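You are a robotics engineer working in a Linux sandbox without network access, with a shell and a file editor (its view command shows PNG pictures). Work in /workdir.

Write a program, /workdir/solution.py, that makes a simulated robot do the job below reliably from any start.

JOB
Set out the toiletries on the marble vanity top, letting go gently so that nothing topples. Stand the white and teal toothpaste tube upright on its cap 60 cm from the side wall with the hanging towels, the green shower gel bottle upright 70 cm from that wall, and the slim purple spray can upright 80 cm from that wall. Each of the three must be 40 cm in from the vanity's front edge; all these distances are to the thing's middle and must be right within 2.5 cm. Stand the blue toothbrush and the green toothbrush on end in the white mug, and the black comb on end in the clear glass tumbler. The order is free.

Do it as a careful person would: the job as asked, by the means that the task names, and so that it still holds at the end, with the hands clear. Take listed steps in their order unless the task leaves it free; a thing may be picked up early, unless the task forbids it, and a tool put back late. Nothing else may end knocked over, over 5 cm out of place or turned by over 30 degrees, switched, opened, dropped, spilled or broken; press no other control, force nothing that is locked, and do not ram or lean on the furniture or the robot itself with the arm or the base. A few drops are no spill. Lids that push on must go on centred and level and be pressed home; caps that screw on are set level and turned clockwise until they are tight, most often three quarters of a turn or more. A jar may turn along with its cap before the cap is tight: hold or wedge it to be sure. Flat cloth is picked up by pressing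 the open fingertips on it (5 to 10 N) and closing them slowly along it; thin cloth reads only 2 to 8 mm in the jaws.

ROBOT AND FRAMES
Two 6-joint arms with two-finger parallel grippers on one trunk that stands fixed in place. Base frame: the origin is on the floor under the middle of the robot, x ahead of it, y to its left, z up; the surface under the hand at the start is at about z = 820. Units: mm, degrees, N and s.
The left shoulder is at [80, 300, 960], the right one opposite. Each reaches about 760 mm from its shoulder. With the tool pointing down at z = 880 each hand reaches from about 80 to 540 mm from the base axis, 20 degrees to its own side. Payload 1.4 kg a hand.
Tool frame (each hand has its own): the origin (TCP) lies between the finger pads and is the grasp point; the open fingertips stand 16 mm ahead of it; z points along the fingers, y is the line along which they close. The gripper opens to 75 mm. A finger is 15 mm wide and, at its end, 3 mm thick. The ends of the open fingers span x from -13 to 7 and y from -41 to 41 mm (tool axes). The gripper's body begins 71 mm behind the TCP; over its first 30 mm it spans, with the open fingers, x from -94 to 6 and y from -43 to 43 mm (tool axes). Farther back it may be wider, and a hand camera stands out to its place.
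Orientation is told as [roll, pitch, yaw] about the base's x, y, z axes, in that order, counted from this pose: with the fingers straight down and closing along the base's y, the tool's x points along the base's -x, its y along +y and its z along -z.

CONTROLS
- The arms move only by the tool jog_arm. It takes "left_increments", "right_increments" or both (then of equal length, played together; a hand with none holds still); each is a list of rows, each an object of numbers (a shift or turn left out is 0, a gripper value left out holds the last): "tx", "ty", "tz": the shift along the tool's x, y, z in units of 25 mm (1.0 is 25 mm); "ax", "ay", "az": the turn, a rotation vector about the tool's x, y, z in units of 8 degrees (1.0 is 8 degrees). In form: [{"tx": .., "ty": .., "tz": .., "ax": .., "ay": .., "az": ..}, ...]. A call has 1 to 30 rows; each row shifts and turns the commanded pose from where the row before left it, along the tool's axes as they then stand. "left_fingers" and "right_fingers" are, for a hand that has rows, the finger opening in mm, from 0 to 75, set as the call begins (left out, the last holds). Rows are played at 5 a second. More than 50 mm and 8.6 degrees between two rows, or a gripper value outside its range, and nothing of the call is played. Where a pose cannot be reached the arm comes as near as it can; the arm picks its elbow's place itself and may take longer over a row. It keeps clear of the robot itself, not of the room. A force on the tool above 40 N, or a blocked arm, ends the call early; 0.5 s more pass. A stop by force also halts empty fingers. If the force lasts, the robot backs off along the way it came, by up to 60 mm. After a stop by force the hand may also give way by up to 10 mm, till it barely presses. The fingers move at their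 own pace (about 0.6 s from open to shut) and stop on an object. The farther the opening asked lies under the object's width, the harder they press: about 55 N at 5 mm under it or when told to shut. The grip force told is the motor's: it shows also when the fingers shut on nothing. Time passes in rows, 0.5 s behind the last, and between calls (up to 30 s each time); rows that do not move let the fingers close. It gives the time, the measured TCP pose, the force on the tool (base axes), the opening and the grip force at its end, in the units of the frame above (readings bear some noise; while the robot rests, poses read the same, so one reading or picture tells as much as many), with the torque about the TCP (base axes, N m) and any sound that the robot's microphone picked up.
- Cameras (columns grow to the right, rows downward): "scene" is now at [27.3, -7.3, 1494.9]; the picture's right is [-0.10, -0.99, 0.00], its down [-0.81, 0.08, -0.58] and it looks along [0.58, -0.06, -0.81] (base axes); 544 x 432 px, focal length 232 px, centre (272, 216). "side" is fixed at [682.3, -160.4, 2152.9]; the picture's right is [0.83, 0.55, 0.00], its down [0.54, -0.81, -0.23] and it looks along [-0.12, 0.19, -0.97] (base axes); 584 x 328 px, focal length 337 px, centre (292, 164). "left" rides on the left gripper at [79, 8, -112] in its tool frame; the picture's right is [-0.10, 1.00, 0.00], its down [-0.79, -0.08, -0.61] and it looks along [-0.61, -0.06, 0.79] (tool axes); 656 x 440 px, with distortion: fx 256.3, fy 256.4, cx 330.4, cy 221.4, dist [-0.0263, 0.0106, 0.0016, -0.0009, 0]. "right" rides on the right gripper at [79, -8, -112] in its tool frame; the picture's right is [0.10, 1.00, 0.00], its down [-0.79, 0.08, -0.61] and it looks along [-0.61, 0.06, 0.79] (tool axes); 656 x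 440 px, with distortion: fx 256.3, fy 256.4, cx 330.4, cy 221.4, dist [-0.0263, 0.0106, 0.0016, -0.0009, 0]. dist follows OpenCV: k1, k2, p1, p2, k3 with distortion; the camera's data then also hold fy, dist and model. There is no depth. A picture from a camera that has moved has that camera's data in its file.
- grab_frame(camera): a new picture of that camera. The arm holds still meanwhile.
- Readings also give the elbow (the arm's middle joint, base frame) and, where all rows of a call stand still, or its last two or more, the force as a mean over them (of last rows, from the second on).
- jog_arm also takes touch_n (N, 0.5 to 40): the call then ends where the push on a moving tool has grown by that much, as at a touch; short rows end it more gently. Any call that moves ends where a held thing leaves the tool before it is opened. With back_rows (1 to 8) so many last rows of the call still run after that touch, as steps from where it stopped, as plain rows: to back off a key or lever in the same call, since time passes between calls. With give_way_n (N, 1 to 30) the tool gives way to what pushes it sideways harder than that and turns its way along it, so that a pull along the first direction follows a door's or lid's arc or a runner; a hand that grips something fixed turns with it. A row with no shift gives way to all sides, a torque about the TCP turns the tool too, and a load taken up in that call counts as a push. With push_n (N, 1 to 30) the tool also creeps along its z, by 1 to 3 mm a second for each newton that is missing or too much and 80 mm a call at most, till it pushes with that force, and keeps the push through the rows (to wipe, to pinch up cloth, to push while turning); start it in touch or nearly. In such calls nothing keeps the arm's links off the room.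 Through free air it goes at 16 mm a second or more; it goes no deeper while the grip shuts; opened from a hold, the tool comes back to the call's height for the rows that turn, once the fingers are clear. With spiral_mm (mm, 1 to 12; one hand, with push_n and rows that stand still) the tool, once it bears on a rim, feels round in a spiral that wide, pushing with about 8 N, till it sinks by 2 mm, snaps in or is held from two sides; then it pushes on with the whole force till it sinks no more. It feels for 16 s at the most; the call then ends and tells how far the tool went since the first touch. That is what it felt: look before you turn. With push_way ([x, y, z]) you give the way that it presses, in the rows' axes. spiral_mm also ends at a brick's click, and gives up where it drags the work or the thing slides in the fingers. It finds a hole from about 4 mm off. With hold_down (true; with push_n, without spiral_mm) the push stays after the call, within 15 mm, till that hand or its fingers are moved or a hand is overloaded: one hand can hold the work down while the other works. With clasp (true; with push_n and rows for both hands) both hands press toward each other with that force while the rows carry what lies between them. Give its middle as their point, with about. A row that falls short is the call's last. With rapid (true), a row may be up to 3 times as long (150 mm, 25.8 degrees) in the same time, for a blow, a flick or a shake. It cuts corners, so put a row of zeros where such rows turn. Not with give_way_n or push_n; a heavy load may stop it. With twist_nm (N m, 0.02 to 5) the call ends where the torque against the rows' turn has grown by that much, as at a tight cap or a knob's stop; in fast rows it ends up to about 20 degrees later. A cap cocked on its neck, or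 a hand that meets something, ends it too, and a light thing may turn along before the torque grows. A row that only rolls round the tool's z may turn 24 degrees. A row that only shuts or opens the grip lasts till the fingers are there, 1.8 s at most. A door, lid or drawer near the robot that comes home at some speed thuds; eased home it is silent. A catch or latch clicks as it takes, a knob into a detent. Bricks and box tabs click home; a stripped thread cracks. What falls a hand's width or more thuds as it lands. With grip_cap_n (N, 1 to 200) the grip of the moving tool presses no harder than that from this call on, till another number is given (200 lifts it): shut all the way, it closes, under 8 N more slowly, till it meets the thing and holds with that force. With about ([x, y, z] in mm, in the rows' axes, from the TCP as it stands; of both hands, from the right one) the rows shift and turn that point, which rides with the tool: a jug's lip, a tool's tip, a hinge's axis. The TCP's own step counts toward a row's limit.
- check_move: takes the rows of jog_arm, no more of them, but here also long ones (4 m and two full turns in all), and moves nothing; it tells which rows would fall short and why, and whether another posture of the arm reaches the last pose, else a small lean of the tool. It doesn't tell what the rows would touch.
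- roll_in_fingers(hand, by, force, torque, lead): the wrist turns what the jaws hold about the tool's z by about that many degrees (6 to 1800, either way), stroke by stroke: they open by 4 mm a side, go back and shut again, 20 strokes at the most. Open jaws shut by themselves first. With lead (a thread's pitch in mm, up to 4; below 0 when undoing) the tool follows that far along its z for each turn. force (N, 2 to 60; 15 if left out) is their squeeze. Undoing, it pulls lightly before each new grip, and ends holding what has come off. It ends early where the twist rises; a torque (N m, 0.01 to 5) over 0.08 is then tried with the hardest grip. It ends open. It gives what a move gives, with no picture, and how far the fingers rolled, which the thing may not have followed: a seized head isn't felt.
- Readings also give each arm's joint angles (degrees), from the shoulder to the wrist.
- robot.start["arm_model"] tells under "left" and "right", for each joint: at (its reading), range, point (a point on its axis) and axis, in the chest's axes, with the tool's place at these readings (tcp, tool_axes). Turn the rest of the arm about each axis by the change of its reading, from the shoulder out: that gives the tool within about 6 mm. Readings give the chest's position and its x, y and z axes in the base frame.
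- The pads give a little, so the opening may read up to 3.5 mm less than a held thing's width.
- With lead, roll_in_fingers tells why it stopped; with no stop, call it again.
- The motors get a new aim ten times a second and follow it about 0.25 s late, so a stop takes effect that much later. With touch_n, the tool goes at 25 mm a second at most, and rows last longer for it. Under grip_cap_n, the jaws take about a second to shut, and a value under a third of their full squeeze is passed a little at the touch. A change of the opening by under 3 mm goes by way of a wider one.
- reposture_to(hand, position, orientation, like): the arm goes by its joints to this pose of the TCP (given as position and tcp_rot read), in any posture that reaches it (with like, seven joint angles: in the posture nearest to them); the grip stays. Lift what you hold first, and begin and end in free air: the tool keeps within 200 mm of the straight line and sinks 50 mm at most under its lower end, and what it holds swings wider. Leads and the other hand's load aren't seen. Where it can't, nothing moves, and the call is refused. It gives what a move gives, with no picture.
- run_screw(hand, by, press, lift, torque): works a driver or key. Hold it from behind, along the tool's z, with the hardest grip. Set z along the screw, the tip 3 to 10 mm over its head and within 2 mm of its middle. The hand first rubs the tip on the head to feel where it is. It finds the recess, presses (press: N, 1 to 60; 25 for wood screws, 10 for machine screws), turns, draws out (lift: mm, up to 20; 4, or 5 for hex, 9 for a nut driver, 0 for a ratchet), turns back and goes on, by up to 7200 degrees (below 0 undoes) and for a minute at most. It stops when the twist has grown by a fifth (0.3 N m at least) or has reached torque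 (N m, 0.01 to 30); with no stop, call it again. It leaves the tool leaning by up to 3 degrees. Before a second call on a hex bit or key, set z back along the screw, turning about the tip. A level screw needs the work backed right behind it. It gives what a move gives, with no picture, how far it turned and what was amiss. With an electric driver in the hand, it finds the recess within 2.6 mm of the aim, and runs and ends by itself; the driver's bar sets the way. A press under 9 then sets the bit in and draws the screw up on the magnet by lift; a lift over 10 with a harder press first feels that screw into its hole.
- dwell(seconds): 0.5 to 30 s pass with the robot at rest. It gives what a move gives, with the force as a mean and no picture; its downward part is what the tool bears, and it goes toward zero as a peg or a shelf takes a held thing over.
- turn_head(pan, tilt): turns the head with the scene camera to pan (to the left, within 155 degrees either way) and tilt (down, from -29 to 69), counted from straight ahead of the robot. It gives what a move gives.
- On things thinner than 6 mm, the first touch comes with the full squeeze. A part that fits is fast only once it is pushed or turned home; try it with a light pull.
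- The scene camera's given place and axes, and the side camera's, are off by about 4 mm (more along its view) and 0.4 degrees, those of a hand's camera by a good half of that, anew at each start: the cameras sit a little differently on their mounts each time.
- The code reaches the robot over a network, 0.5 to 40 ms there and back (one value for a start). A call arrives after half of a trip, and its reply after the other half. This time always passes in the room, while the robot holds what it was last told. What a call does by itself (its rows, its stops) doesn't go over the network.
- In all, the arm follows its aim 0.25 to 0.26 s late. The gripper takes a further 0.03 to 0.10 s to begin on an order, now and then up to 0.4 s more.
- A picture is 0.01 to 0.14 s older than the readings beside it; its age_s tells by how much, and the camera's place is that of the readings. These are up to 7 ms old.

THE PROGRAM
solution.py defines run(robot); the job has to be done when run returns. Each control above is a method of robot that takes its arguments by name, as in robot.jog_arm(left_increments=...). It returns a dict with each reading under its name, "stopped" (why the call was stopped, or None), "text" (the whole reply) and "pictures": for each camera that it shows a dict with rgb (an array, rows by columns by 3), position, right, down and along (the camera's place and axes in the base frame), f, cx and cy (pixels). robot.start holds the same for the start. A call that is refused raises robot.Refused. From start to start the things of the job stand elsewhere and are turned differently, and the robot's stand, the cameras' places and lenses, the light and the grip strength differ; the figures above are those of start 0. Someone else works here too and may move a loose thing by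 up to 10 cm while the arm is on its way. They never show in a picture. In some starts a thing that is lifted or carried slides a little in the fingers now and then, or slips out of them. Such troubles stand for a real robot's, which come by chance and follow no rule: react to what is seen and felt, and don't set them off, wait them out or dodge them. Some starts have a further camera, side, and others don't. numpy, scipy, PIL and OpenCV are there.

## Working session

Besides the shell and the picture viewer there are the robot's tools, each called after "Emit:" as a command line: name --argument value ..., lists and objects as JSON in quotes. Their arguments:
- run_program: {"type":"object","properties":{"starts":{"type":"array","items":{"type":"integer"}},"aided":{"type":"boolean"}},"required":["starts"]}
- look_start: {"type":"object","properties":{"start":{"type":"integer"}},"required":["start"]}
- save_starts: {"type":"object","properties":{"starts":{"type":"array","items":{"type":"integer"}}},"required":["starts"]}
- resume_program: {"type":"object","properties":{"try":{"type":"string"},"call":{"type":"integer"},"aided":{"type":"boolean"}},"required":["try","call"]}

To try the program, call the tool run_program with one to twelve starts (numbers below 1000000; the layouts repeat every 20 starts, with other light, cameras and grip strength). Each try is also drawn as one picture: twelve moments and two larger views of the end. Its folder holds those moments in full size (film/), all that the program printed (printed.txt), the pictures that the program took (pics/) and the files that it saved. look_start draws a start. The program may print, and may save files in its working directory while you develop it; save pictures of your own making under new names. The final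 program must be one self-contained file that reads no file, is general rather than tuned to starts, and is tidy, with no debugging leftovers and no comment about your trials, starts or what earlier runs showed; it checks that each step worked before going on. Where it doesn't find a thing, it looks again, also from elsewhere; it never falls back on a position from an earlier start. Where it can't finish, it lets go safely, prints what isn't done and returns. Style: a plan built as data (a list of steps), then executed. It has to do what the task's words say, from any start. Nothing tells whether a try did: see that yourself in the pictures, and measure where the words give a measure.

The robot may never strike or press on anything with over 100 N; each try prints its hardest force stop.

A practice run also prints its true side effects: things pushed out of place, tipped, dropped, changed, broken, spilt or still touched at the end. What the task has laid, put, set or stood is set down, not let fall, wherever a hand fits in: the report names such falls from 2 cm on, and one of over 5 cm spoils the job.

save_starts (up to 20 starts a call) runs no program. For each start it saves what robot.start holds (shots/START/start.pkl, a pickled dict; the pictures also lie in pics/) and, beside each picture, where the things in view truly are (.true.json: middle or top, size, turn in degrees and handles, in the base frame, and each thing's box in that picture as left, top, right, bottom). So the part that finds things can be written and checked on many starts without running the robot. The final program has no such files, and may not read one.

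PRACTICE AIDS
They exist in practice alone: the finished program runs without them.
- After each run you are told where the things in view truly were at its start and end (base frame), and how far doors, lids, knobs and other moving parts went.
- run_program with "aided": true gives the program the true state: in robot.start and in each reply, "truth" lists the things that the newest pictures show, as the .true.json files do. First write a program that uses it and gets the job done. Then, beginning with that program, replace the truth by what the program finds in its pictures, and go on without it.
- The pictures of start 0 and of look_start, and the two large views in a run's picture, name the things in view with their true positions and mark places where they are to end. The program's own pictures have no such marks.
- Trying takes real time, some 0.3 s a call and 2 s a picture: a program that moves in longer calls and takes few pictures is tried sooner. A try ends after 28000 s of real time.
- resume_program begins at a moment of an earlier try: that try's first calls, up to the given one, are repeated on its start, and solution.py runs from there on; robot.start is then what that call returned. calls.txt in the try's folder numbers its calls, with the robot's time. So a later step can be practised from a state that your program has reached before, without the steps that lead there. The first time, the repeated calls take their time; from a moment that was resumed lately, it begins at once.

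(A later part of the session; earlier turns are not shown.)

```bash
cd /workdir; cat src/d_calib.py src/e_world.py src/g_plan.py
```

```text
# ---------------------------------------------------------------- measuring the robot and the room

JOINT_SPREAD = np.array([0.6, 0.35, 0.45, 1.5, 2.0, 3.0])    # likely errors of the joints' readings
MOUNT_SPREAD = 0.25                                           # likely error of a camera's mount


def square_up(views, poses_with, spread):
    """The errors that best align the views' straight edges with the room's three axes.

    poses_with gives the views' camera poses for a vector of errors; spread is each error's likely size.
    """
    edges = [view.straight_edges() for view in views]
    owner = np.concatenate([np.full(len(length), i) for i, (_, length) in enumerate(edges)])
    normals, length = (np.concatenate(part) for part in zip(*edges))

    def misfit(errors, slack):
        skew = np.einsum("nij,nj->ni", poses_with(errors)[owner, :3, :3], normals)
        skew = skew[np.arange(len(skew)), np.abs(skew).argmin(1)] / np.hypot(slack, 0.3 / length)
        return np.concatenate([np.sign(skew) * np.sqrt(np.log1p(skew**2) * np.minimum(length, 200) / 100), errors / spread])

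    errors = np.zeros(len(spread))
    for slack in (0.04, 0.015, 0.005, 0.002):
        errors = least_squares(misfit, errors, args=(slack,), x_scale=spread, xtol=1e-4).x
    return errors


def calibrate_arm(arm, views):
    tools = np.array([view.read_pose for view in views]) @ inverse(arm.mount)

    def poses_with(errors):
        arm.set_errors(errors[:6], SAG + errors[6])
        arm.mount_error = twist(errors[7:])
        return arm.true_from_read(tools) @ arm.mount @ arm.mount_error

    errors = square_up(views, poses_with, np.r_[JOINT_SPREAD, 0.02, [MOUNT_SPREAD] * 3])
    for view, pose in zip(views, poses_with(errors)):
        view.pose = pose


def calibrate_head(views):
    """The turn of the head camera on its mount."""
    read = np.array([view.read_pose for view in views])
    error = twist(square_up(views, lambda errors: read @ twist(errors), np.full(3, 2 * MOUNT_SPREAD)))
    for view in views:
        view.pose = view.read_pose @ error
    return error


def find_edge(views, axis, inward, between, along):
    """Where the bright top ends, across the given base axis; None where no view shows it.

    inward is the sign of the way from the edge onto the top. The edge is sought between two values,
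    over the stretch along it.
    """
    across = np.arange(*between, 1.0)
    stations = np.linspace(*along, 40)
    points = np.full((len(across), len(stations), 3), TOP)
    points[..., axis], points[..., 1 - axis] = across[:, None], stations
    found = []
    for view in views:
        pixels, depth = view.project(points)
        way = view.project(points + inward * np.eye(3)[axis])[0] - pixels
        edge = view.project(points + np.eye(3)[1 - axis])[0] - pixels
        normal = edge[..., ::-1] * (1, -1) / (np.linalg.norm(edge, axis=-1, keepdims=True) + 1e-9)
        scale = (normal * way).sum(-1)
        normal *= np.sign(scale)[..., None]
        grey = cv2.GaussianBlur(view.rgb.mean(2, dtype=np.float32), (0, 0), 0.7)
        inner, outer, top = (view.sample(grey, pixels + reach * normal) for reach in (1.2, -1.2, 4))
        seen = (view.sample(view.free, pixels) > 0.99) & (depth > 50)
        step = np.where(seen & (top > 0.7 * np.percentile(grey, 95)), np.clip((inner - outer) / (top + 1), -0.4, 0.4), 0)
        strength = step.sum(1) / np.maximum(seen.sum(1), 15)
        best = strength.argmax()
        if strength[best] > 0.06:
            peak = (strength > 0.8 * strength[best]) & (np.abs(across - across[best]) < 20)
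            place = across[peak].mean()
            slope = abs(place - view.pose[axis, 3]) / (view.pose[2, 3] - TOP)
            error = np.hypot(4 * np.hypot(1, slope), 1.0 / np.abs(scale[best, seen[best]]).mean())
            found.append((place, error**-2))
    if not found:
        return None
    places, weights = np.transpose(found)
    agree = np.abs(places[:, None] - places) < 25
    chosen = agree[(agree @ np.sqrt(weights)).argmax()]
    return np.average(places[chosen], weights=weights[chosen])


# ---------------------------------------------------------------- room to move

FAR_ENOUGH = 30.0       # greater gaps are not told apart
FREELY = 100.0          # the allowance for what is meant to be touched


def gap_to_capsule(points, a, b, radius):
    way = np.asarray(b - a)[..., None, :]
    points = points - a[..., None, :]
    share = np.clip((points * way).sum(-1) / ((way * way).sum(-1) + 1e-9), 0, 1)
    return np.linalg.norm(points - share[..., None] * way, axis=-1) - radius


def gap_to_thing(points, name, pose):
    """Distance of points from a thing, whose section is taken as a box with rounded corners."""
    shape = SHAPES[name]
    x, y, z = np.moveaxis((points - place_of(pose)) @ pose[:3, :3], -1, 0)
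    half_width, half_depth = shape.section(z)
    rounding = np.minimum(half_width, half_depth) * (0.6 if shape.boxy else 1)
    x, y = np.abs(x) - half_width + rounding, np.abs(y) - half_depth + rounding
    side = np.hypot(np.maximum(x, 0), np.maximum(y, 0)) - rounding
    end = np.abs(z - shape.height / 2) - shape.height / 2
    return np.hypot(np.maximum(side, 0), np.maximum(end, 0)) + np.minimum(np.maximum(side, end), 0)


def surface_of(name, spacing=22.0):
    """Points round a thing's sides, in its own frame."""
    shape = SHAPES[name]
    height, around = grid(np.linspace(0, shape.height, int(shape.height / spacing) + 2), np.arange(8) * np.pi / 4)
    a, b = shape.section(height)
    return np.stack([a * np.cos(around), b * np.sin(around), height], -1)


@dataclass
class World:
    """What is known of the vanity, and where the things on it are."""
    front: float
    left_wall: float
    right_wall: float
    things: dict = field(default_factory=dict)

    @property
    def corners(self):
        """Of the top: the near right one and the far left one."""
        return np.array([self.front + 5, self.right_wall + 30]), np.array([self.front + 600, self.left_wall - 30])

    def with_thing(self, name, pose):
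        """The world with a thing at a new pose; what stands in a cup goes with it."""
        along = {inner: moved(self.things[inner], place_of(pose) - place_of(self.things[name])) for inner in self.contents(name)}
        return replace(self, things={**self.things, **along, name: pose})

    def without(self, *names):
        return replace(self, things={name: pose for name, pose in self.things.items() if name not in names})

    def cup_of(self, name):
        """The name of the cup in which a thing stands, or None."""
        pose = self.things.get(name)
        if pose is not None and not SHAPES[name].stands and stands(pose):
            for cup, at in self.things.items():
                if SHAPES[cup].floor and distance(pose, at) < SHAPES[cup].half[0] + 5:
                    return cup
        return None

    def contents(self, cup):
        return [name for name in self.things if cup and self.cup_of(name) == cup]

    def spot(self, step):
        return np.array([self.front + step.from_edge, self.left_wall - step.from_wall, TOP])

    def clearance(self, arm, tools, opening, held=None, meeting=None, others=()):
        """For each tool pose, the least gap between the arm and anything else; below 0 if unreachable.

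        held is (name, pose in the tool's frame). meeting names what the fingers and the held thing
        may touch, with the mm to add to their gaps from it. others are capsules to keep clear of.
        """
        meeting = meeting or {}
        leeway = arm.leeway(tools)
        result = np.minimum(leeway, 0) - 100
        tools = tools[leeway > 0]
        if not len(tools):
            return result
        shoulder, elbow, wrist = np.moveaxis(arm.chain(arm.joints_for(tools))[1], -2, 0)
        tips = np.vstack(both_fingers(FINGER_POINTS, opening))
        if held:
            tips = np.vstack([tips, carry(held[1], surface_of(held[0]))])
        hand = carry(tools, np.vstack([tips, HAND_POINTS]))
        motors = carry(tools, np.array([(-44, 0, -130), -TCP_FROM_WRIST]))
        forearm = wrist[:, None] + np.linspace(0, 1, 5)[:, None] * (elbow - wrist)[:, None]
        points = np.concatenate([hand, motors, forearm], 1)
        radius = np.concatenate([np.zeros(hand.shape[1]), [32, 38, 45, 38, 38, 38, 55]])
        x, y, z = np.moveaxis(points, -1, 0).copy()
        at_tips = np.arange(len(radius)) < len(tips)
        gaps = np.maximum(z - TOP, self.front - x) + at_tips * meeting.get("top", 0)
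        gaps = np.minimum.reduce([gaps, self.left_wall - y, y - self.right_wall, np.maximum(x - 150, z - 900)])

        def keep_off(ends, thickness, gap_at, allowance=0):
            low, high = np.min(ends, 0) - thickness, np.max(ends, 0) + thickness
            reach = radius + FAR_ENOUGH
            near = (z < high[2] + reach) & (x > low[0] - reach) & (x < high[0] + reach)
            near &= (y > low[1] - reach) & (y < high[1] + reach)
            gaps[near] = np.minimum(gaps[near], gap_at(points[near]) + allowance * at_tips[near.nonzero()[1]])

        handle = {"handle": handle_of(self.things["mug"])} if "mug" in self.things else {}
        for name, pose in (self.things | handle).items():
            if not held or name != held[0]:
                keep_off(carry(pose, np.outer((0, SHAPES[name].height), UP)), SHAPES[name].half.max(),
                         lambda near: gap_to_thing(near, name, pose), meeting.get(name, 0))
        for a, b, thickness in others:
            keep_off([a, b], thickness, lambda near: gap_to_capsule(near, a, b, thickness))
        body = hand[:, len(tips):]
        result[leeway > 0] = np.minimum.reduce([(gaps - radius).min(1), gap_to_capsule(body, shoulder, elbow, 40).min(1),
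                                                gap_to_capsule(body, arm.base - 80 * UP, arm.base, 50).min(1)])
        return np.minimum(result, FAR_ENOUGH)


def find_path(world, arm, start, end, opening, held=None, upright=False, others=()):
    """Poses that lead from start to end by straight, clear ways, or None."""
    nodes = [start, end]
    for pose in (start, end):
        swing = arm.swing_to(place_of(pose))
        inward = -turn("z", swing)[:3, 0]
        for back, height, aside in itertools.product((0, 70, 150, 240), (0, 50, 130, 230), (0, -110, 110)):
            via = moved(pose, back * inward + height * UP + aside * np.cross(UP, inward))
            now = arm.swing_to(place_of(via))
            if not aside:
                nodes.append(via)
            if upright:
                nodes.append(shift(*place_of(via)) @ turn("z", now - bearing(pose[:3, 2])) @ moved(pose, -place_of(pose)))
            elif height > 50:
                nodes.extend(shift(*place_of(via)) @ pointing(now, pitch) for pitch in (20, 55))
    nodes = np.array(nodes)
    room = world.clearance(arm, nodes, opening, held, others=others)
    over_top = middle_of(held[0], nodes @ held[1])[:, 0] > world.front + 40 if held else True
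    for margin, allowed in ((22, over_top), (10, over_top), (6, True)):
        keep = (room > margin) & allowed | (np.arange(len(nodes)) < 2)
        path = shortest_path(nodes[keep], room[keep], margin,
                             lambda tools: world.clearance(arm, tools, opening, held, others=others))
        if path is not None:
            return path
    return None


def shortest_path(nodes, room, margin, clearance):
    """A* from the first node to the second, checking each way only when it is taken."""
    cosine = (np.einsum("aij,bij->ab", nodes[:, :3, :3], nodes[:, :3, :3]) - 1) / 2
    length = distance(nodes[:, None], nodes[None]) + 1.5 * np.degrees(np.arccos(np.clip(cosine, -1, 1)))
    queue, paths = [(0.0, 0.0, 0, None)], {}
    for _ in range(2500):
        if not queue:
            break
        _, cost, node, parent = heapq.heappop(queue)
        if node in paths:
            continue
        if parent is not None:
            shares = np.linspace(0, 1, int(length[parent, node] / 18) + 3)
            tools = blend(nodes[parent], nodes[node], shares)
            needed = np.minimum(margin, np.minimum(room[parent] - 3 + 0.15 * shares * length[parent, node],
                                                   room[node] - 3 + 0.15 * shares[::-1] * length[parent, node]))
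            if (clearance(tools) < np.maximum(needed, -50))[1:-1].any():
                continue
        paths[node] = [] if parent is None else paths[parent] + [nodes[node]]
        if node == 1:
            return paths[node]
        for other in set(range(len(nodes))) - set(paths):
            so_far = cost + length[node, other] + 40
            heapq.heappush(queue, (so_far + 1.3 * length[other, 1], so_far, other, node))
    return None


# ---------------------------------------------------------------- planning

STANDOFF = 100.0        # from how far back the hand goes straight in
LIFT = 40.0
ENOUGH_ROOM = 24.0


@dataclass
class Goals:
    """Where a thing may end: poses(world, arm, grip) gives the choice. cup names the cup that it goes in."""
    poses: object
    cup: str = None
    upright: bool = True

    @property
    def height_to_clear(self):
        return LIFT + (SHAPES[self.cup].height - SHAPES[self.cup].floor if self.cup else 0)


@dataclass
class Transfer:
    """One pick and place: the thing's pose before and after, and the tool's pose in the thing's frame."""
    thing: str
    arm: Arm
    start: np.ndarray
    grip: np.ndarray
    goals: Goals
    goal: np.ndarray
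    ease: float             # the merit of the pick alone
    merit: float


def standoff_from(pose):
    return STANDOFF if stands(pose) else STANDOFF / 2


def width_between_fingers(name, grip):
    shape = SHAPES[name]
    half_width, half_depth = shape.section(grip[..., 2, 3])
    across, through = np.abs(grip[..., 0, 1]) * half_width, np.abs(grip[..., 1, 1]) * half_depth
    return 2 * (across + through if shape.boxy else np.hypot(across, through))


def opening_for(name, grip, cup=None):
    """How far the fingers open round a thing; over a cup there is little room."""
    spare = 16 if cup else 32 if SHAPES[name].stands else 24
    return min(float(np.max(width_between_fingers(name, grip))) + spare, FULLY_OPEN)


def grips_on(name, pose, to_stand, most_cant):
    """Ways to hold a thing, and a penalty for each. What is to stand is held with the camera toward its foot."""
    shape = SHAPES[name]
    if stands(pose):
        height, dip, heading = grid(shape.grips, (8, 14, 22, 32), np.arange(0, 360, 7.5))
        grips = shift(z=height) @ pointing(heading, dip) @ shift(z=3)
        askew = np.abs(wrapped(heading, 90)) * shape.flat
        by_edges = (np.abs(wrapped(heading, 180)) > 45) * shape.flat
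        fits = (askew <= 15) & (width_between_fingers(name, grips) < 55)
        return grips[fits], (0.35 * askew + 8 * by_edges)[fits]
    heights = shape.grips if to_stand else np.array([0.25, 0.35, 0.45, 0.55]) * shape.height
    cants = [0] if shape.boxy else np.arange(-most_cant, most_cant + 1, 4)
    height, dip, cant, roll = grid(heights, np.arange(-24, 25, 8), cants, (0,) if to_stand else (0, 180))
    above_top = pose[2, 3] + pose[2, 2] * height - TOP
    grips = shift(z=height) @ pointing(bearing(-pose[2, :3]) + cant, dip) @ turn("z", roll)
    penalty = 0.2 * np.abs(dip) + 0.025 * cant**2 + 0.08 * np.abs(height - 0.45 * shape.height)
    return grips @ shift(z=np.minimum(above_top - FINGERTIP, 0)), penalty


def goals_at(place):
    """Stands a thing at a place, turned in any way."""
    def poses(world, arm, grip):
        return shift(*place) @ turn("z", arm.swing_to(place) + np.arange(-48, 49, 8) - bearing(grip[:3, 2]))
    return Goals(poses)


def goals_as(pose):
    return Goals(lambda world, arm, grip: pose[None], upright=bool(stands(pose)))


def goals_in(name, cup):
    """Stands a thing on a cup's floor, leaning toward the rim so that it has little way to fall."""
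    depth, inside = SHAPES[cup].height - SHAPES[cup].floor, SHAPES[cup].half[0] - 4

    def poses(world, arm, grip):
        feet = [0] + list(18 * np.exp(1j * np.pi / 3 * (np.arange(6) + 0.5))) * bool(world.contents(cup))
        foot, rim = (values.ravel() for values in np.meshgrid(feet, 21 * np.exp(1j * np.radians([0, -50, 50, -95, 95, 180]))))
        way = np.stack([(rim - foot).real, (rim - foot).imag, np.full(len(foot), depth)], -1)
        leaning = shift(foot.real, foot.imag) @ leaning_along(way) @ turn("z", -bearing(grip[:3, 2]))
        sides = carry(leaning, surface_of(name, 10))
        out = np.hypot(sides[..., 0], sides[..., 1]) + 7 * (sides[..., 2] < 15)
        fits = (np.where(sides[..., 2] < depth, out, 0).max(1) < inside - 3) & (lean_of(leaning) > 8)
        floor = place_of(world.things[cup]) + SHAPES[cup].floor * UP
        headings = arm.swing_to(floor) + np.arange(-75, 76, 15)
        return (shift(*floor) @ turn("z", headings)[:, None] @ leaning[fits]).reshape(-1, 4, 4)
    return Goals(poses, cup)


def goals_for(world, step):
    return goals_in(step.thing, step.cup) if step.cup else goals_at(world.spot(step))


def goals_aside(world, name):
    """Free places for a thing, the nearest first: to stand on, or to lie on turned another way."""
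    pose, others = world.things[name], world.without(name).things
    middle = middle_of(name, pose)
    x, y, angle = grid(world.front + np.array([70, 130, 200]), np.arange(-350, 551, 75),
                       [0] if SHAPES[name].stands else np.arange(-135, 136, 45))
    if SHAPES[name].stands:
        poses = shift(x, y, TOP)
    else:
        poses = shift(x, y, middle[2]) @ turn("z", angle) @ moved(pose, -middle)
    points = carry(poses, surface_of(name))
    room = np.min([gap_to_thing(points, other, at) for other, at in others.items()] + [points[..., 0] - world.front + 20], (0, 2))
    effort = np.hypot(x - middle[0], y - middle[1]) + 0.7 * np.abs(angle)
    chosen = [i for i in np.argsort(effort) if room[i] > 45 and effort[i] > 40]
    return [goals_at(place_of(poses[i])) if SHAPES[name].stands else goals_as(poses[i]) for i in chosen]


def wrist_strain(arm, tools):
    return 0.03 * np.abs(arm.joints_for(tools)[..., 4:]).sum(-1)


class Planner:
    """Chooses the order of the steps, and the arm, the grip and the goal pose for each.

    A bold planner makes do with less room and more slanted grips.
    """

    def __init__(self, arms, bold=False):
        self.arms, self.bold = arms, bold
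        self.least_room = 2.0 if bold else 6.0

    def room_along(self, world, arm, ways, opening, **options):
        """The least clearance along each way, or less where joints near their ends."""
        ways = np.stack(ways, -3)
        others = [link for other in self.arms if other is not arm for link in other.links(other.rest)]
        room = 5 + 2 * arm.leeway(ways).min(-1)
        for tools in np.moveaxis(ways, -3, 0):
            open_yet = room >= self.least_room
            room[open_yet] = np.minimum(room[open_yet], world.clearance(arm, tools[open_yet], opening, others=others, **options))
        return room

    def room_to_take(self, world, arm, name, pose, grips):
        tools = pose @ grips
        ways = [tools @ shift(z=-back) for back in np.linspace(0, standoff_from(pose), 5)] + [moved(tools, LIFT * UP)]
        meeting = {name: FREELY, "top": 0 if stands(pose) else FREELY}
        return self.room_along(world, arm, ways, opening_for(name, grips), meeting=meeting)

    def room_to_put(self, world, arm, name, grip, poses, goals):
        tools, rest = poses @ grip, world.without(name)
        down = [moved(tools, height * UP) for height in np.linspace(0, goals.height_to_clear, 6 if goals.cup else 2)]
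        away = [tools @ shift(z=-back) for back in np.linspace(0, standoff_from(poses[0]), 4)]
        meeting = {"top": FREELY, goals.cup: FREELY} | dict.fromkeys(rest.contents(goals.cup), 20 if self.bold else 8)
        return np.minimum(self.room_along(rest, arm, down, width_between_fingers(name, grip), held=(name, inverse(grip)), meeting=meeting),
                          self.room_along(rest, arm, away, opening_for(name, grip, goals.cup), meeting=meeting))

    def best_goal(self, world, arm, name, grip, goals):
        """The goal pose with the most room and the straightest wrist, and its merit; None if there is none."""
        poses = goals.poses(world.without(name), arm, grip)
        room = self.room_to_put(world, arm, name, grip, poses, goals) if len(poses) else np.zeros(0)
        poses, room = poses[room >= self.least_room], room[room >= self.least_room]
        if not len(poses):
            return None
        merit = np.minimum(room, ENOUGH_ROOM) - wrist_strain(arm, poses @ grip)
        if goals.cup:
            merit -= 0.2 * np.linalg.norm(place_of(poses)[:, :2] - place_of(world.things[goals.cup])[:2], axis=1)
        return poses[merit.argmax()], merit.max()

    def transfer(self, world, name, goals):
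        """The best way to bring a thing to one of the goals, or None."""
        flips = [np.eye(4)] + [shift(z=SHAPES[name].height) @ turn("x", 180)] * (SHAPES[name].either_end and goals.upright)
        found = []
        for arm, start in itertools.product(self.arms, world.things[name] @ np.array(flips)):
            grips, penalty = grips_on(name, start, goals.upright, 12 if goals.upright and not self.bold else 24)
            room = self.room_to_take(world, arm, name, start, grips)
            ease = np.minimum(room, ENOUGH_ROOM) - penalty - wrist_strain(arm, start @ grips)
            kinds, enough = set(), len(found) + 3
            for i in np.argsort(-ease):
                kind = (round(grips[i, 2, 3], -1), round(grips[i, 2, 2], 2), grips[i, 2, 0] > 0)
                if room[i] >= self.least_room and kind not in kinds and len(found) < enough and len(kinds) < 16:
                    kinds.add(kind)
                    if best := self.best_goal(world, arm, name, grips[i], goals):
                        merit = min(ease[i], best[1]) + 0.3 * (ease[i] + best[1])
                        found.append(Transfer(name, arm, start, grips[i], goals, best[0], ease[i], merit))
        return max(found, key=lambda transfer: transfer.merit, default=None)

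    def order(self, world, steps):
        """The transfers for as many of the steps as can be done directly, in the roomiest order."""
        best = {frozenset(): (np.inf, [], world)}
        for count in range(len(steps)):
            for done, (worst, plan, now) in [item for item in best.items() if len(item[0]) == count]:
                for step in steps:
                    if step not in done and (transfer := self.transfer(now, step.thing, goals_for(now, step))):
                        merit = min(worst, transfer.merit)
                        if merit > best.get(done | {step}, (-np.inf,))[0] + 0.5:
                            best[done | {step}] = merit, plan + [transfer], now.with_thing(step.thing, transfer.goal)
        return max(best.values(), key=lambda entry: (len(entry[1]), entry[0]))[1]

    def detour(self, world, steps, movable, better_than):
        """A transfer that sets a thing aside, or lays it another way, so that one of the steps gets easier; or None."""
        best = None
        choices = [[(name, goals) for goals in goals_aside(world, name)[:24]] for name in movable]
        for name, goals in filter(None, itertools.chain(*itertools.zip_longest(*choices))):
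            aside = self.transfer(world, name, goals)
            if aside and aside.ease > better_than:
                after = world.with_thing(name, aside.goal)
                direct = filter(None, (self.transfer(after, step.thing, goals_for(after, step)) for step in steps))
                ease = max((transfer.ease for transfer in direct), default=-np.inf)
                if min(ease, aside.ease) > better_than:
                    best, better_than = aside, min(ease, aside.ease) + 1
                    if ease > 12:
                        break
        return best

    def next_transfer(self, world, steps):
        """The transfer to do now. The standing things come first, as they crowd the others; then cup by cup."""
        for cup in dict.fromkeys(step.cup for step in steps):
            group = [step for step in steps if step.cup == cup]
            plan = self.order(world, group)
            choice = plan[0] if plan else None
            if not choice or choice.ease < 5:
                hard = [step for step in group if not choice or step.thing == choice.thing]
                choice = self.detour(world, hard, [step.thing for step in group], choice.ease + 6 if choice else -np.inf) or choice
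            if choice:
                return choice
        return None
```

```bash
cd /workdir; ls dev; cat dev/build.py dev/lib.py dev/t_fits.py dev/truthlib.py dev/log.py
```

```text
aided.py
armlib.py
build.py
calib0.py
calib1.py
edges0.py
hull.py
kin0.py
lib.py
listall.py
log.py
manh.py
mont.py
par.sh
sol.py
surveyonly.py
t_armerr.py
t_calib.py
t_find.py
t_fits.py
t_map.py
t_plan.py
t_room.py
t_tmp.py
truthlib.py
import glob,sys
parts=sorted(glob.glob('/workdir/src/*.py'))
text=''.join(open(p).read().rstrip('\n')+'\n\n\n' for p in parts).rstrip('\n')+'\n'
open('/workdir/dev/sol.py','w').write(text)
if len(sys.argv)>1:
    hook=''.join('\n\n'+open('/workdir/dev/'+h+'.py').read() for h in sys.argv[1:] if h!='final')
    open('/workdir/solution.py','w').write(text+hook)
print(len(text.splitlines()),'lines')
import sys,pickle,time,json,glob; sys.path.insert(0,'/workdir/dev')
from sol import *
exec(open('/workdir/dev/truthlib.py').read())
np.set_printoptions(precision=1,suppress=True,linewidth=200)
class R: pass
def load_run(run):
    d=pickle.load(open(glob.glob(f'/workdir/runs/{run}*/log.pkl')[0],'rb'))
    r=R(); r.start=pickle.load(open('/workdir/shots/0/start.pkl','rb')); arms={}
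    for h,a in zip(('left','right'),d['arms']):
        arms[h]=Arm(r,h); arms[h].__dict__.update(a); arms[h].set_errors(a['offsets'],a['sag'])
    for s in d['shots']:
        rgb=cv2.imdecode(s['png'],1); P=s['read_pose']
        v=View(dict(rgb=rgb,f=s['focal'][0],fy=s['focal'][1],cx=s['centre'][0]+.5,cy=s['centre'][1]+.5,position=P[:3,3],right=P[:3,0],down=P[:3,1],along=P[:3,2]),arms.get(s['arm']))
        v.pose=(P@d['head_error'] if 'head_error' in d else s['pose']) if not v.arm else v.arm.true_from_read(P@inverse(v.arm.mount))@v.arm.mount@v.arm.mount_error; v.free=np.unpackbits(s['free'])[:rgb.shape[0]*rgb.shape[1]].reshape(rgb.shape[:2]).astype(np.float32); s['view']=v
    return d['shots'],arms,d
def draw(v,things,z=1,im=None,col=(255,0,0)):
    if im is None: im=cv2.resize(v.rgb,None,fx=z,fy=z,interpolation=cv2.INTER_CUBIC)
    for n,p in things.items():
        sh=SHAPES[n]; t=np.linspace(0,2*np.pi,40); m=np.zeros(im.shape[:2],np.uint8); rings=[]
        for h,a,b in sh.profile:
            c,s=np.cos(t),np.sin(t)
            if sh.boxy: c,s=np.sign(c)*abs(c)**.4,np.sign(s)*abs(s)**.4
            px,dep=v.project(carry(p,np.stack([a*c,b*s,h+0*t],-1))); rings.append(((px+.5)*z-.5,dep))
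        if min(d.min() for _,d in rings)<10: continue
        for a,b in zip(rings,rings[1:]): cv2.fillConvexPoly(m,cv2.convexHull(np.vstack([a[0],b[0]]).round().astype(np.int32)),1)
        cs,_=cv2.findContours(m,cv2.RETR_EXTERNAL,cv2.CHAIN_APPROX_NONE)
        for c in cs:
            for q in c[::3,0]: im[q[1],q[0]]=col
    return im
def crop(v,name,pose,size=300,things=None,col=(255,0,0),more=None):
    px,_=v.project(carry(pose,surface_of(name))); c=(px.min(0)+px.max(0))/2; half=min(max((px.max(0)-px.min(0)).max()/2*1.25,20),230); z=size/2/half
    w=View.__new__(View); w.__dict__.update(v.__dict__); M=np.array([[z,0,size/2-z*c[0]],[0,z,size/2-z*c[1]]])
    w.rgb=cv2.warpAffine(v.rgb,M,(size,size),flags=cv2.INTER_CUBIC); w.focal=v.focal*z; w.centre=M[:,:2]@v.centre+M[:,2]
    im=draw(w,{name:pose} if things is None else things,col=col)
    if more: im=draw(w,more,im=im,col=(0,255,255))
    return np.ascontiguousarray(im[::-1,::-1] if v.arm else im)
def sheet(ims,cols,path):
    ims=list(ims); ims+= [np.zeros_like(ims[0])]*(-len(ims)%cols)
    cv2.imwrite('/workdir/pics/'+path,np.vstack([np.hstack(ims[i:i+cols]) for i in range(0,len(ims),cols)])[...,::-1])
def show_fits(run,idx,path='a.png',size=300,full=False):
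    S,arms,d=load_run(run); ims=[]
    for i in idx:
        f=d['fits'][i]
        for k in f['views'][:3]:
            s=S[k]; T=true_things([t for j in f['views'][::-1] for t in S[j]['truth']][::-1]); n=f['name']; p=f['pose'] if f['pose'] is not None else f['guess']
            if full: im=cv2.resize(np.ascontiguousarray(draw(s['view'],{n:p})[::-1,::-1] if s['arm'] else draw(s['view'],{n:p})),(size*3//2,size))
            else: im=crop(s['view'],n,p,size,more={n:T[n]} if n in T and SHAPES[n].stands else None)
            cv2.putText(im,str(i),(3,14),0,.5,(255,255,0),1); ims.append(im)
    sheet(ims,1600//ims[0].shape[1],path)
from lib import *
import os
kinds=os.environ.get('K','near,grip,cup').split(','); only=os.environ.get('N','')
for run in sys.argv[1:]:
    S,arms,d=load_run(run); out=[]
    for i,f in enumerate(d['fits']):
        if f['kind'] not in kinds or only not in f['name']: continue
        V=[S[k]['view'] for k in f['views']]; w=World(**f['world']); n=f['name']; truth=[t for k in f['views'][::-1] for t in S[k]['truth']]; q=''
        if f['kind']=='near': r=find_near(V,w,n,f['guess'])
        if f['kind']=='cup':
            if f['guess'][2,3]>860: continue
            r=find_in_cup(V,w,n,f['cup'],f['guess'])
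        if f['kind']=='grip': r=Find(f['tool']@inverse(find_grip(V,w,n,f['tool'],f['grip'])),0,0); q='was '+pose_error(n,f['tool']@inverse(f['grip']),truth)
        if f['kind']=='handle': r=Find(turn_to_handle(V,w),0,0)
        out.append('%s%d %s v%d %s'%(f['kind'][0],i,n[:3],len(V),'NONE' if r is None else pose_error(n,r.pose,truth)+' '+(q or 'q%d'%(100*r.quality))))
    print(run,' | '.join(out),flush=True)
TRUE_NAMES = {"toothpaste tube": "toothpaste tube", "shower gel bottle": "shower gel", "hair spray can": "spray can",
              "comb": "comb", "mug": "mug", "tumbler": "tumbler", "nail brush": "nail brush", "toothbrush": "toothbrush"}


def true_things(truth):
    out, brushes = {}, []
    for t in truth:
        n = TRUE_NAMES.get(t["name"])
        if not n:
            continue
        c, yaw = np.array(t["centre"], float), t["yaw"]
        if n in ("toothbrush", "comb"):
            L = t["size"][0]
            if abs(t.get("tilt", 0)) > 20 and t["foot_top_z"][1] > 880:
                pose = shift(*c) @ turn("z", yaw) @ turn("y", 90 - t["tilt"]) @ turn("z", 90) @ shift(z=-L / 2)
            else:
                pose = shift(c[0], c[1], TOP + (5 if n == "toothbrush" else 2)) @ turn("z", yaw) @ turn("y", 90) @ turn("z", 90) @ shift(z=-L / 2)
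            if n == "toothbrush":
                brushes.append(pose)
            else:
                out[n] = pose
        else:
            if n == "mug":
                c[:2] -= 18.5 * np.array([np.cos(np.radians(yaw)), np.sin(np.radians(yaw))])
            out[n] = shift(c[0], c[1], t["foot_top_z"][0]) @ turn("z", yaw)
    brushes.sort(key=lambda p: middle_of("green toothbrush", p)[0])
    out.update(zip(("green toothbrush", "blue toothbrush"), brushes))
    return out


def true_room(truth):
    top = [t for t in truth if t["name"] == "vanity top"][0]["top"]
    return top[0] - 480, top[1] + 470, top[1] + 470 - 1550


def pose_error(name, pose, truth):
    """Short text: the middle's error, and the error of the heading."""
    ts = [t for t in truth if TRUE_NAMES.get(t["name"], "?").split()[-1] == name.split()[-1]]
    if not ts:
        return "?"
    m = middle_of(name, pose)
    t = min(ts, key=lambda t: np.linalg.norm(t["centre"] - m))
    c = np.array(t["centre"], float)
    if name == "mug":
        c[:2] -= 18.5 * np.array([np.cos(np.radians(t["yaw"])), np.sin(np.radians(t["yaw"]))])
    c[2] += {"shower gel": 4.5, "spray can": 6, "mug": 0.5}.get(name, 0) * (t.get("tilt", 0) < 45)
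    e = m - c
    text = "%d,%d,%d" % tuple(np.round(e))
    if "handles" in t and "toothb" in name:
        text += " h%d,%d,%d" % tuple(np.round(carry(pose, np.array([[0, 0, 57.]]))[0] - t["handles"][0]))
    elif name == "comb":
        axis = (turn("z", t["yaw"]) @ turn("y", 90 - t.get("tilt", 0)))[:3, 2]
        text += " a%d" % round(np.degrees(np.arccos(np.clip(abs(axis @ pose[:3, 2]), -1, 1))))
    elif name == "mug":
        text += " y%d" % round(wrapped(bearing(pose[:3, 0]) - t["yaw"]))
    elif SHAPES[name].flat and stands(pose):
        text += " y%d" % round(wrapped(bearing(pose[:3, 0]) - t["yaw"], 180))
    if SHAPES[name].stands and (t.get("tilt", 0) > 1 or lean_of(pose) > 1):
        text += " t%d/%d" % (lean_of(pose), t.get("tilt", 0))
    return text
import pickle, time, traceback
np.set_printoptions(precision=1, suppress=True, linewidth=200)
LOG, SHOTS, STATE = open("log.txt", "w"), [], {"truth": [], "now": [], "t": 0, "n": 0, "last": {}}
_print = print
from collections import defaultdict
COST = defaultdict(lambda: np.zeros(4))


def say(*a):
    _print("%4.0f #%d" % (STATE["t"], STATE["n"]), *a, file=LOG, flush=True)


def print(*a):
    say("PRINT", *a)
    _print(*a)


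def ints(v):
    return ",".join("%d" % round(x) for x in np.ravel(v))


class Proxy:
    def __init__(self, robot):
        self._r, self.start, self.Refused = robot, robot.start, robot.Refused

    def __getattr__(self, name):
        def call(**kw):
            t0 = time.time()
            r = getattr(self._r, name)(**kw)
            COST[name] += np.array([1, time.time() - t0, len(kw.get("left_increments", kw.get("right_increments", ()))), len(r.get("pictures", ()))])
            STATE["t"] = r.get("t", STATE["t"])
            STATE["n"] += 1
            if name == "jog_arm":
                STATE["now"] = []
            if name == "grab_frame":
                STATE["truth"] = r.get("truth", [])
                STATE["now"] = STATE["now"] + STATE["truth"]
                for t in STATE["truth"]:
                    if t["name"] in TRUE_NAMES and t["name"] != "toothbrush":
                        old = STATE["last"].get(t["name"])
                        if old and t["name"] in ("mug", "tumbler", "nail brush") and np.linalg.norm(np.subtract(old["centre"], t["centre"])) > 3:
                            say("   ** moved", t["name"], old["centre"], t["centre"])
                        STATE["last"][t["name"]] = t
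            odd = {k: v for k, v in r.items() if any(w in k for w in ("sound", "heard", "reach")) or (k == "stopped" and v)}
            if odd:
                say("   !!", name, odd)
            if name == "jog_arm" and not odd and any(w in r["text"] for w in ("thud", "click", "slip", "left the")):
                say("   !!text", r["text"][-300:])
            return r
        return call


def spy(cls, name, after):
    old = cls[name] if isinstance(cls, dict) else getattr(cls, name)

    def new(*a, **k):
        out = old(*a, **k)
        after(out, *a, **k)
        return out
    cls.__setitem__(name, new) if isinstance(cls, dict) else setattr(cls, name, new)


def keep_view(view, self, *a):
    w = STATE.get("worker")
    view.index = len(SHOTS)
    SHOTS.append(dict(png=cv2.imencode(".png", view.rgb)[1], free=np.packbits(view.free > 0.5), focal=view.focal, centre=view.centre, pose=view.pose,
                      read_pose=view.read_pose, arm=view.arm and view.arm.side, truth=STATE["truth"], t=STATE["t"], n=STATE["n"],
                      tools=[(a.pose, a.opening) for a in self.arms]))


FITS = []


def note(kind, views, world, name, pose, text, **more):
    FITS.append(dict(kind=kind, views=[v.index for v in views], world=dict(world.__dict__), name=name, pose=pose, **more))
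    truth = [t for v in views[::-1] for t in SHOTS[v.index]["truth"]]
    say("   %s[%d] %s" % (kind, len(FITS) - 1, name[:5]), "v%d" % len(views), "NONE" if pose is None else "err " + pose_error(name, pose, truth), text)


def grip_note(out, views, world, name, tool, grip):
    truth = [t for v in views for t in SHOTS[v.index]["truth"]]
    note("grip", views, world, name, tool @ inverse(out), "was " + pose_error(name, tool @ inverse(grip), truth), tool=tool, grip=grip)


def all_note(out, views, world, names):
    truth = [t for v in views for t in SHOTS[v.index]["truth"]]
    FITS.append(dict(kind="all", views=[v.index for v in views], world=dict(world.__dict__), names=names))
    if any(t["name"] == "vanity top" for t in truth):
        say("room", ints(np.array([world.front, world.left_wall, world.right_wall]) - true_room(truth)))
    say("   all[%d]" % (len(FITS) - 1), " | ".join(n[:3] + " " + (pose_error(n, out[n], truth) if n in out else "NONE") for n in names if n != "basin"))


G = globals()
spy(Eyes, "from_hand", keep_view)
spy(Eyes, "from_head", keep_view)
spy(G, "find_near", lambda out, views, world, name, guess: note("near", views, world, name, out and out.pose, out and "q%d s%.1f d%d" % (100 * out.quality, out.seen, distance(out.pose, guess)), guess=guess))
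spy(G, "find_in_cup", lambda out, views, world, name, cup, guess: note("cup", views, world, name, out.pose, "q%d s%.1f" % (100 * out.quality, out.seen), guess=guess, cup=cup))
spy(G, "find_grip", grip_note)
spy(G, "turn_to_handle", lambda out, views, world: note("handle", views, world, "mug", out, ""))
spy(G, "find_anywhere", all_note)
spy(Worker, "confirm", lambda out, s, views, names: out and say("   doubtful", {n: f and round(float(f.quality), 2) for n, f in out.items()}))
spy(Arm, "lower", lambda out, s, t, b: say("   lower", out, "miss", ints(place_of(s.pose) - place_of(t)), ints(turn_between(t, s.pose)), "lag", ints(place_of(s.read_pose()) - place_of(s.aim))))
spy(Arm, "grasp", lambda out, s, *a: say("   grasp", s.opening, "z%.0f" % s.pose[2, 3]))
spy(Arm, "settle", lambda out, s, t, **k: say("   settle miss", ints(place_of(s.pose) - place_of(t)), ints(turn_between(t, s.pose))) if distance(s.pose, t) > 2 + k.get("within", 2) else None)
_carry_out, _init, _run = Worker.carry_out, Worker.__init__, run


def carry_out(self, m):
    a, b = m.start @ m.grip, m.goal @ m.grip
    say("MOVE", m.thing, m.arm.side, "%.0f/%.0f" % (m.ease, m.merit), ints(place_of(a)), "%d/%d" % (bearing(a[:3, 2]), lean_of(a) - 90), "->", ints(place_of(b)), "%d/%d" % (bearing(b[:3, 2]), lean_of(b) - 90), m.goals.cup)
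    return _carry_out(self, m)


def init(self, robot):
    STATE["worker"] = self
    _init(self, robot)


Worker.carry_out, Worker.__init__ = carry_out, init


def run(robot):
    t0 = time.time()
    try:
        _run(Proxy(robot))
    except Exception:
        say(traceback.format_exc())
        _print(traceback.format_exc()[-400:])
    w = STATE["worker"]
    say("END real %.0f s" % (time.time() - t0), {k: ints(v) for k, v in COST.items()})
    arms = [dict(offsets=a.offsets, sag=a.sag, mount=a.mount, mount_error=a.mount_error) for a in w.arms]
    pickle.dump(dict(shots=SHOTS, fits=FITS, arms=arms, head_error=w.eyes.head_error, world=w.world and dict(w.world.__dict__)), open("log.pkl", "wb"))
```

```bash
cd /workdir; cat dev/t_find.py dev/par.sh; ls runs; cat runs/008_start20/log.txt | head -120
```

```text
from lib import *
import os, sol
sel=eval(os.environ.get('SEL','range(15)'))
for run in sys.argv[1:]:
    S,arms,d=load_run(run); truth=list({(t['name'],str(t.get('centre'))):t for s in S[:15] for t in s['truth']}.values())
    w=World(*true_room(truth)); V=[S[i]['view'] for i in sel]; t0=time.time()
    w.things=find_anywhere(V,w,THINGS); w=w.with_thing("mug",turn_to_handle(V,w)); line=run[-2:]+' t%.0f'%(time.time()-t0)
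    for n in THINGS:
        if n not in w.things: line+=' | %s NONE'%n[:3]; continue
        f=judged(sights_of(V,w,n),n,w.things[n]); line+=' | %s %s q%d'%(n[:3],pose_error(n,f.pose,truth) if n!='basin' else '',100*f.quality)
        if os.environ.get('FALSE'):
            F=[g for g in search_top(sights_of(V,w,n),n,*w.corners,keep=5) if not any(overlap(n,g.pose,o,p) for o,p in w.things.items()) and np.linalg.norm(middle_of(n,g.pose)-middle_of(n,f.pose))>90]
            line+=' f%d'%(100*max([g.quality for g in F if g.score>0.25*f.score],default=0))
    print(line,flush=True)
#!/bin/bash
# usage: par.sh script args...  (splits args over two processes)
s=$1; shift; n=$#; h=$(( (n+1)/2 ))
OMP_NUM_THREADS=1 OPENBLAS_NUM_THREADS=1 python $s "${@:1:$h}" > /tmp/a.txt 2>&1 &
OMP_NUM_THREADS=1 OPENBLAS_NUM_THREADS=1 python $s "${@:$((h+1))}" > /tmp/b.txt 2>&1; wait; cat /tmp/a.txt /tmp/b.txt
002_start0
003_start0
003_start12
003_start4
004_start2
005_start0
006_start20
006_start23
007_start21
007_start25
007_start26
007_start27
007_start28
007_start31
007_start33
007_start34
008_start20
008_start41
  59 #47 room -1,4,-5
  59 #47    all[0] sho 0,0,0 y11 | spr 1,-2,0 | too -1,-1,0 y-2 | mug 0,0,0 | tum 0,3,0 | nai 1,2,0 y8 | com -1,0,0 a0 | gre 0,2,-3 a1 | blu -1,1,-3 a1
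  59 #47 MOVE toothpaste tube left 23/37 599,240,932 -18/8 -> 802,354,932 4/8 None
  95 #51    near[1] tooth v1 err -7,-2,0 y-5 q58 s0.8 d5
 104 #56    grasp 17.1 z932
 117 #65    grip[2] tooth v2 err -6,0,-2 y-3 t1/0 was -6,0,-1 y-3
 127 #77    lower True miss 1,0,-3 0,-1,0 lag -1,0,3
 135 #83    near[3] tooth v1 err -11,-4,0 y-4 q65 s0.8 d7
 135 #83 MOVE shower gel left 23/37 739,211,935 10/8 -> 802,253,935 -3/8 None
 144 #88    near[4] showe v1 err 159,28,0 y50 q62 s1.0 d161
 148 #91    near[5] showe v2 err 41,8,0 y6 q55 s1.0 d41
 148 #91 MOVE shower gel left 23/38 780,218,935 6/8 -> 802,253,935 -3/8 None
 154 #96    near[6] showe v1 err 30,4,0 y-2 q75 s0.8 d10
 165 #104    grasp 37.4 z926
 167 #105 PRINT Trouble with the shower gel: the left hand stays 39 mm short of its aim.
 175 #115    grip[7] showe v3 err 24,5,-11 y-10 t0/3 was 24,5,0 y-10 t0/3
 185 #125    grip[8] showe v3 err 23,6,-10 y-10 t1/3 was 24,6,-10 y-10 t0/3
 192 #133    lower True miss -1,0,25 0,-1,0 lag -4,1,-24
 200 #142    grip[9] showe v3 err 23,6,-13 y-10 t0/2 was 23,6,-11 y-10 t0/2
 212 #157    lower True miss 0,-1,-12 0,-1,0 lag -4,0,-16
 220 #163    near[10] showe v1 err 154,17,0 y38 q64 s1.0 d133
 225 #168    near[11] showe v3 err 3,-1,0 y0 q55 s1.2 d24
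 241 #182 MOVE shower gel left 18/31 758,206,935 6/8 -> 802,253,935 -3/8 None
 254 #186    near[12] showe v1 err 9,-2,0 y1 q66 s0.8 d11
 262 #190    grasp 40.9 z935
 264 #191 PRINT Trouble with the shower gel: the left hand stays 38 mm short of its aim.
 272 #201    grip[13] showe v3 err 5,-2,-4 y3 t5/2 was 8,-1,2 y3 t0/2
 280 #209    grip[14] showe v3 err 3,-3,-5 y3 t1/5 was 5,-2,-3 y2 t0/5
 293 #226    lower True miss 0,0,-4 0,-1,0 lag -4,0,-13
 301 #232    near[15] showe v1 err 6,-2,0 y3 q71 s0.8 d14
 316 #246 MOVE shower gel left 18/31 767,207,935 6/8 -> 802,253,935 -3/8 None
 328 #250    near[16] showe v1 err 13,-3,0 y13 q69 s0.8 d15
 338 #256    grasp 40.3 z934
 340 #257 PRINT Trouble with the shower gel: the left hand stays 39 mm short of its aim.
 348 #267    grip[17] showe v3 err 6,-1,-5 y15 t4/1 was 12,-1,3 y15
 357 #276    grip[18] showe v3 err 4,-1,-5 y15 t0/5 was 5,-1,-5 y15 t0/5
 369 #290    lower True miss 0,0,-4 0,-1,0 lag -5,-1,-16
 377 #296    near[19] showe v1 err 7,-4,0 y1 q72 s0.8 d12
 393 #310 MOVE shower gel left 21/34 772,208,935 2/8 -> 802,253,935 -3/8 None
 405 #314    near[20] showe v1 err 15,-3,0 y-13 q68 s0.8 d16
 415 #320    grasp 38.6 z934
 417 #321 PRINT Trouble with the shower gel: the left hand stays 39 mm short of its aim.
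 425 #328    grip[21] showe v2 err 15,-10,4 y-13 was 15,-8,3 y-13
 436 #341    lower True miss 1,0,5 0,-1,0 lag -6,0,-12
 443 #347    near[22] showe v1 err 27,-8,0 y-16 q72 s0.8 d12
 458 #361 MOVE shower gel left 24/38 590,185,935 -10/8 -> 802,253,935 -3/8 None
 469 #365    near[23] showe v1 err 11,-4,0 y-9 q64 s0.8 d11
 479 #372    grasp 39.2 z934
 481 #373 PRINT Trouble with the shower gel: the left hand stays 38 mm short of its aim.
 487 #380    grip[24] showe v2 err 15,-5,-6 y-9 was 11,-4,1 y-9
 493 #386    grip[25] showe v2 err 14,-5,-6 y-9 was 15,-5,-6 y-9
 504 #399    lower True miss 1,-1,-6 0,-1,0 lag -6,1,-13
 512 #405    near[26] showe v1 err 28,-3,0 y-13 q69 s0.8 d16
 526 #419 MOVE comb right 20/33 455,-176,836 -4/90 -> 585,-354,947 -5/14 tumbler
 549 #423    near[27] comb v1 err -4,-2,0 a0 q80 s0.8 d4
 562 #437    lower True miss 0,0,-6 0,0,0 lag 2,0,12
 565 #438    grasp 39.1 z830
 579 #447    grip[28] comb v2 err -3,-1,-8 a2 was -6,0,-4 a0
 579 #447    near[29] tumbl v1 err 1,7,0 q30 s0.9 d8
 579 #447    cup[30] comb v1 err -5,-11,-129 a9 q0 s0.6
 579 #447    doubtful {'comb': -0.0}
 598 #472    lower True miss 2,0,-9 0,-1,0 lag 3,-1,12
 608 #481    cup[31] comb v2 err -8,-1,2 a4 q56 s1.0
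 608 #481 MOVE green toothbrush left 19/31 449,8,836 0/82 -> 590,-79,939 -47/8 mug
 635 #486    near[32] green v1 NONE None
 640 #491    near[33] green v3 NONE None
 640 #491 PRINT Trouble with the green toothbrush: the green toothbrush does not show where it should be.
 656 #505    cup[34] comb v5 err -5,6,6 a10 q48 s4.0
 656 #505    doubtful {'tumbler': 0.23, 'green toothbrush': -0.07}
 697 #535    cup[35] comb v15 err -7,2,2 a4 q44 s7.5
 697 #535    doubtful {'tumbler': 0.19, 'green toothbrush': -0.01}
 697 #535 room -1,4,-5
 697 #535    all[36] tum NONE | gre 0,0,-3 a2
 697 #535 MOVE green toothbrush left 20/32 449,89,836 101/90 -> 586,-78,939 -63/8 mug
 733 #539    near[37] green v1 err -5,0,-3 a1 q80 s0.9 d3
 743 #550    lower True miss 0,0,-4 0,0,0 lag 1,0,14
 746 #551    grasp 9.6 z832
 761 #562    grip[38] green v3 err -3,-8,-2 a11 was -6,1,-2 a14
 761 #562    near[39] mug v2 err 1,-5,0 q33 s2.0 d3
 761 #562    cup[40] green v2 err 60,-73,77 a118 q26 s1.0
 772 #571    grip[41] green v3 err 0,-6,-2 a14 was 0,-6,-1 a13
 772 #571    near[42] mug v2 err -3,-12,0 q31 s1.5 d11
 772 #571    cup[43] green v2 err -15,-18,-138 a28 q27 s1.0
 780 #579    grip[44] green v3 err -1,-6,0 a14 was 0,-6,-2 a14
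 780 #579    near[45] mug v2 err 0,-10,0 q29 s1.4 d3
 780 #579    cup[46] green v2 err 49,-95,80 a74 q28 s0.9
 800 #605    lower True miss 1,-1,-3 0,-1,0 lag 0,-1,12
 812 #616    cup[47] green v3 err 7,-18,-7 a28 q26 s1.4
 812 #616 MOVE blue toothbrush left 15/27 517,72,836 0/77 -> 466,72,836 0/77 None
 840 #620    near[48] blue  v1 err -3,5,-3 a1 q74 s1.0 d5
 848 #629    lower True miss 0,0,0 0,0,0 lag 1,-1,16
 850 #630    grasp 14.4 z833
 859 #638    grip[49] blue  v2 err -4,3,-3 a13 was -3,3,-2 a13
 870 #651    lower True miss 1,0,0 0,0,0 lag 1,0,12
 878 #658    near[50] blue  v1 err -4,1,-3 a11 q74 s1.0 d5
 878 #658 MOVE blue toothbrush left 17/22 470,5,836 0/77 -> 597,-48,939 -20/8 mug
 900 #662    near[51] blue  v1 err -5,-3,-3 a11 q84 s0.9 d4
 910 #673    lower True miss 0,0,0 0,0,0 lag -2,1,4
 912 #674    grasp 9.7 z834
 926 #684    grip[52] blue  v3 err 1,-6,-1 a3 was -4,-3,1 a4
 926 #684    near[53] mug v2 err 0,-6,0 q36 s1.6 d6
 926 #684    cup[54] green v2 err -16,1,-8 a29 q29 s1.1
 926 #684    cup[55] blue  v2 err -11,-3,-11 a34 q30 s1.0
 948 #711    lower True miss 1,-1,-2 0,-1,0 lag -1,-1,12
 959 #722    cup[56] green v3 err -15,-4,-7 a28 q31 s1.3
 959 #722    cup[57] blue  v3 err 1,-12,-4 a5 q45 s1.2
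1004 #736    cup[58] comb v5 err -7,2,2 a4 q46 s4.0
1004 #736    cup[59] green v5 err -1,0,-11 a34 q22 s2.9
1004 #736    cup[60] blue  v5 err 3,1,-3 a5 q52 s2.8
1004 #736    doubtful {'tumbler': 0.23}
1045 #766    cup[61] comb v15 err -7,2,2 a4 q45 s7.6
1045 #766    cup[62] green v15 err 4,-8,-3 a24 q24 s5.7
1045 #766    cup[63] blue  v15 err 6,0,-3 a5 q60 s5.4
1045 #766    doubtful {'tumbler': 0.16}
1045 #766 room -1,4,-5
1045 #766    all[64] tum NONE
1045 #766 PRINT Not done: spray can, shower gel.
1045 #766 END real 1805 s
```

```bash
cd /workdir/dev; python build.py; time python t_fits.py 008_start20 008_start41
```

```text
1769 lines
008_start20 n1 too v1 63,-60,-69 t97/0 q74 | g2 too v2 -6,0,-2 y-3 t1/0 was -6,0,-1 y-3 | n3 too v1 1,-4,0 y-2 q78 | n4 sho v1 13,2,0 y14 q76 | n5 sho v2 13,2,0 y14 q64 | n6 sho v1 31,4,0 y3 q74 | g7 sho v3 23,5,-10 y-10 t0/3 was 24,5,0 y-10 t0/3 | g8 sho v3 23,6,-10 y-10 t1/3 was 24,6,-10 y-10 t0/3 | g9 sho v3 22,5,-11 y-10 t1/2 was 23,6,-11 y-10 t0/2 | n10 sho v1 7,1,0 y-8 q79 | n11 sho v3 7,1,0 y-2 q63 | n12 sho v1 17,0,0 y6 q88 | g13 sho v3 5,-3,-5 y3 t5/2 was 8,-1,2 y3 t0/2 | g14 sho v3 3,-3,-4 y3 t0/5 was 5,-2,-3 y3 t0/5 | n15 sho v1 7,0,0 y4 q89 | n16 sho v1 8,-4,0 y2 q89 | g17 sho v3 8,-1,-8 y16 t9/1 was 12,-1,3 y15 | g18 sho v3 5,-1,-5 y15 t0/5 was 5,-1,-5 y15 t0/5 | n19 sho v1 7,-4,0 y16 q93 | n20 sho v1 16,-3,0 y6 q96 | g21 sho v2 15,-10,5 y-13 was 15,-8,3 y-13 | n22 sho v1 11,-5,0 y-11 q87 | n23 sho v1 2,-2,0 y-2 q81 | g24 sho v2 11,-5,-16 y-9 t1/1 was 11,-4,1 y-9 | g25 sho v2 15,-5,-5 y-9 was 15,-5,-6 y-9 | n26 sho v1 9,-2,0 y-5 q86 | n27 com v1 -4,-2,0 a0 q93 | g28 com v2 -3,-1,-6 a1 was -6,0,-4 a0 | n29 tum v1 1,7,0 q30 | c31 com v2 -2,0,6 a10 q57 | n32 gre v1 NONE | n33 gre v3 NONE | c34 com v5 -4,4,2 a4 q56 | c35 com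 v15 -3,2,1 a3 q54 | n37 gre v1 -5,-2,-3 h-5,-2,1 q89 | g38 gre v3 -5,-4,2 h-5,-5,2 was -6,1,-2 h-11,9,-2 | n39 mug v2 1,-5,0 y-30 q33 | g41 gre v3 0,-6,0 h-3,-5,-1 was 0,-6,-1 h-3,-5,-2 | n42 mug v2 -3,-12,0 y-30 q31 | g44 gre v3 -1,-6,0 h-3,-5,-1 was 0,-6,-2 h-3,-6,-2 | n45 mug v2 0,-10,0 y-30 q29 | c47 gre v3 3,-20,0 h3,-25,0 q35 | n48 blu v1 -3,0,-3 h-4,0,1 q95 | g49 blu v2 -3,-2,-2 h-4,-2,2 was -3,3,-2 h-5,3,2 | n50 blu v1 -4,-3,-3 h-5,-3,1 q94 | n51 blu v1 -5,-4,-3 h-7,-4,1 q94 | g52 blu v3 2,-5,-1 h-1,-5,0 was -4,-3,1 h-8,-2,1 | n53 mug v2 0,-7,0 y-30 q36 | c54 gre v2 -19,2,-9 h-10,0,-5 q30 | c56 gre v3 -16,0,0 h-22,1,0 q39 | c57 blu v3 5,-6,0 h5,-5,1 q36 | c58 com v5 -2,2,2 a4 q58 | c59 gre v5 7,-3,-2 h9,-4,-1 q36 | c60 blu v5 5,0,-3 h3,0,0 q71 | c61 com v15 -2,0,1 a2 q58 | c62 gre v15 4,-2,-2 h5,-2,-1 q35 | c63 blu v15 5,-1,-3 h4,0,0 q60
008_start41 n1 sho v1 12,-2,0 y-13 q87 | g2 sho v2 2,-2,-27 y-25 was 3,-1,1 y-25 | n3 sho v1 19,4,0 y-27 q84
real	1m27.647s
user	1m15.416s
sys	0m9.017s
```

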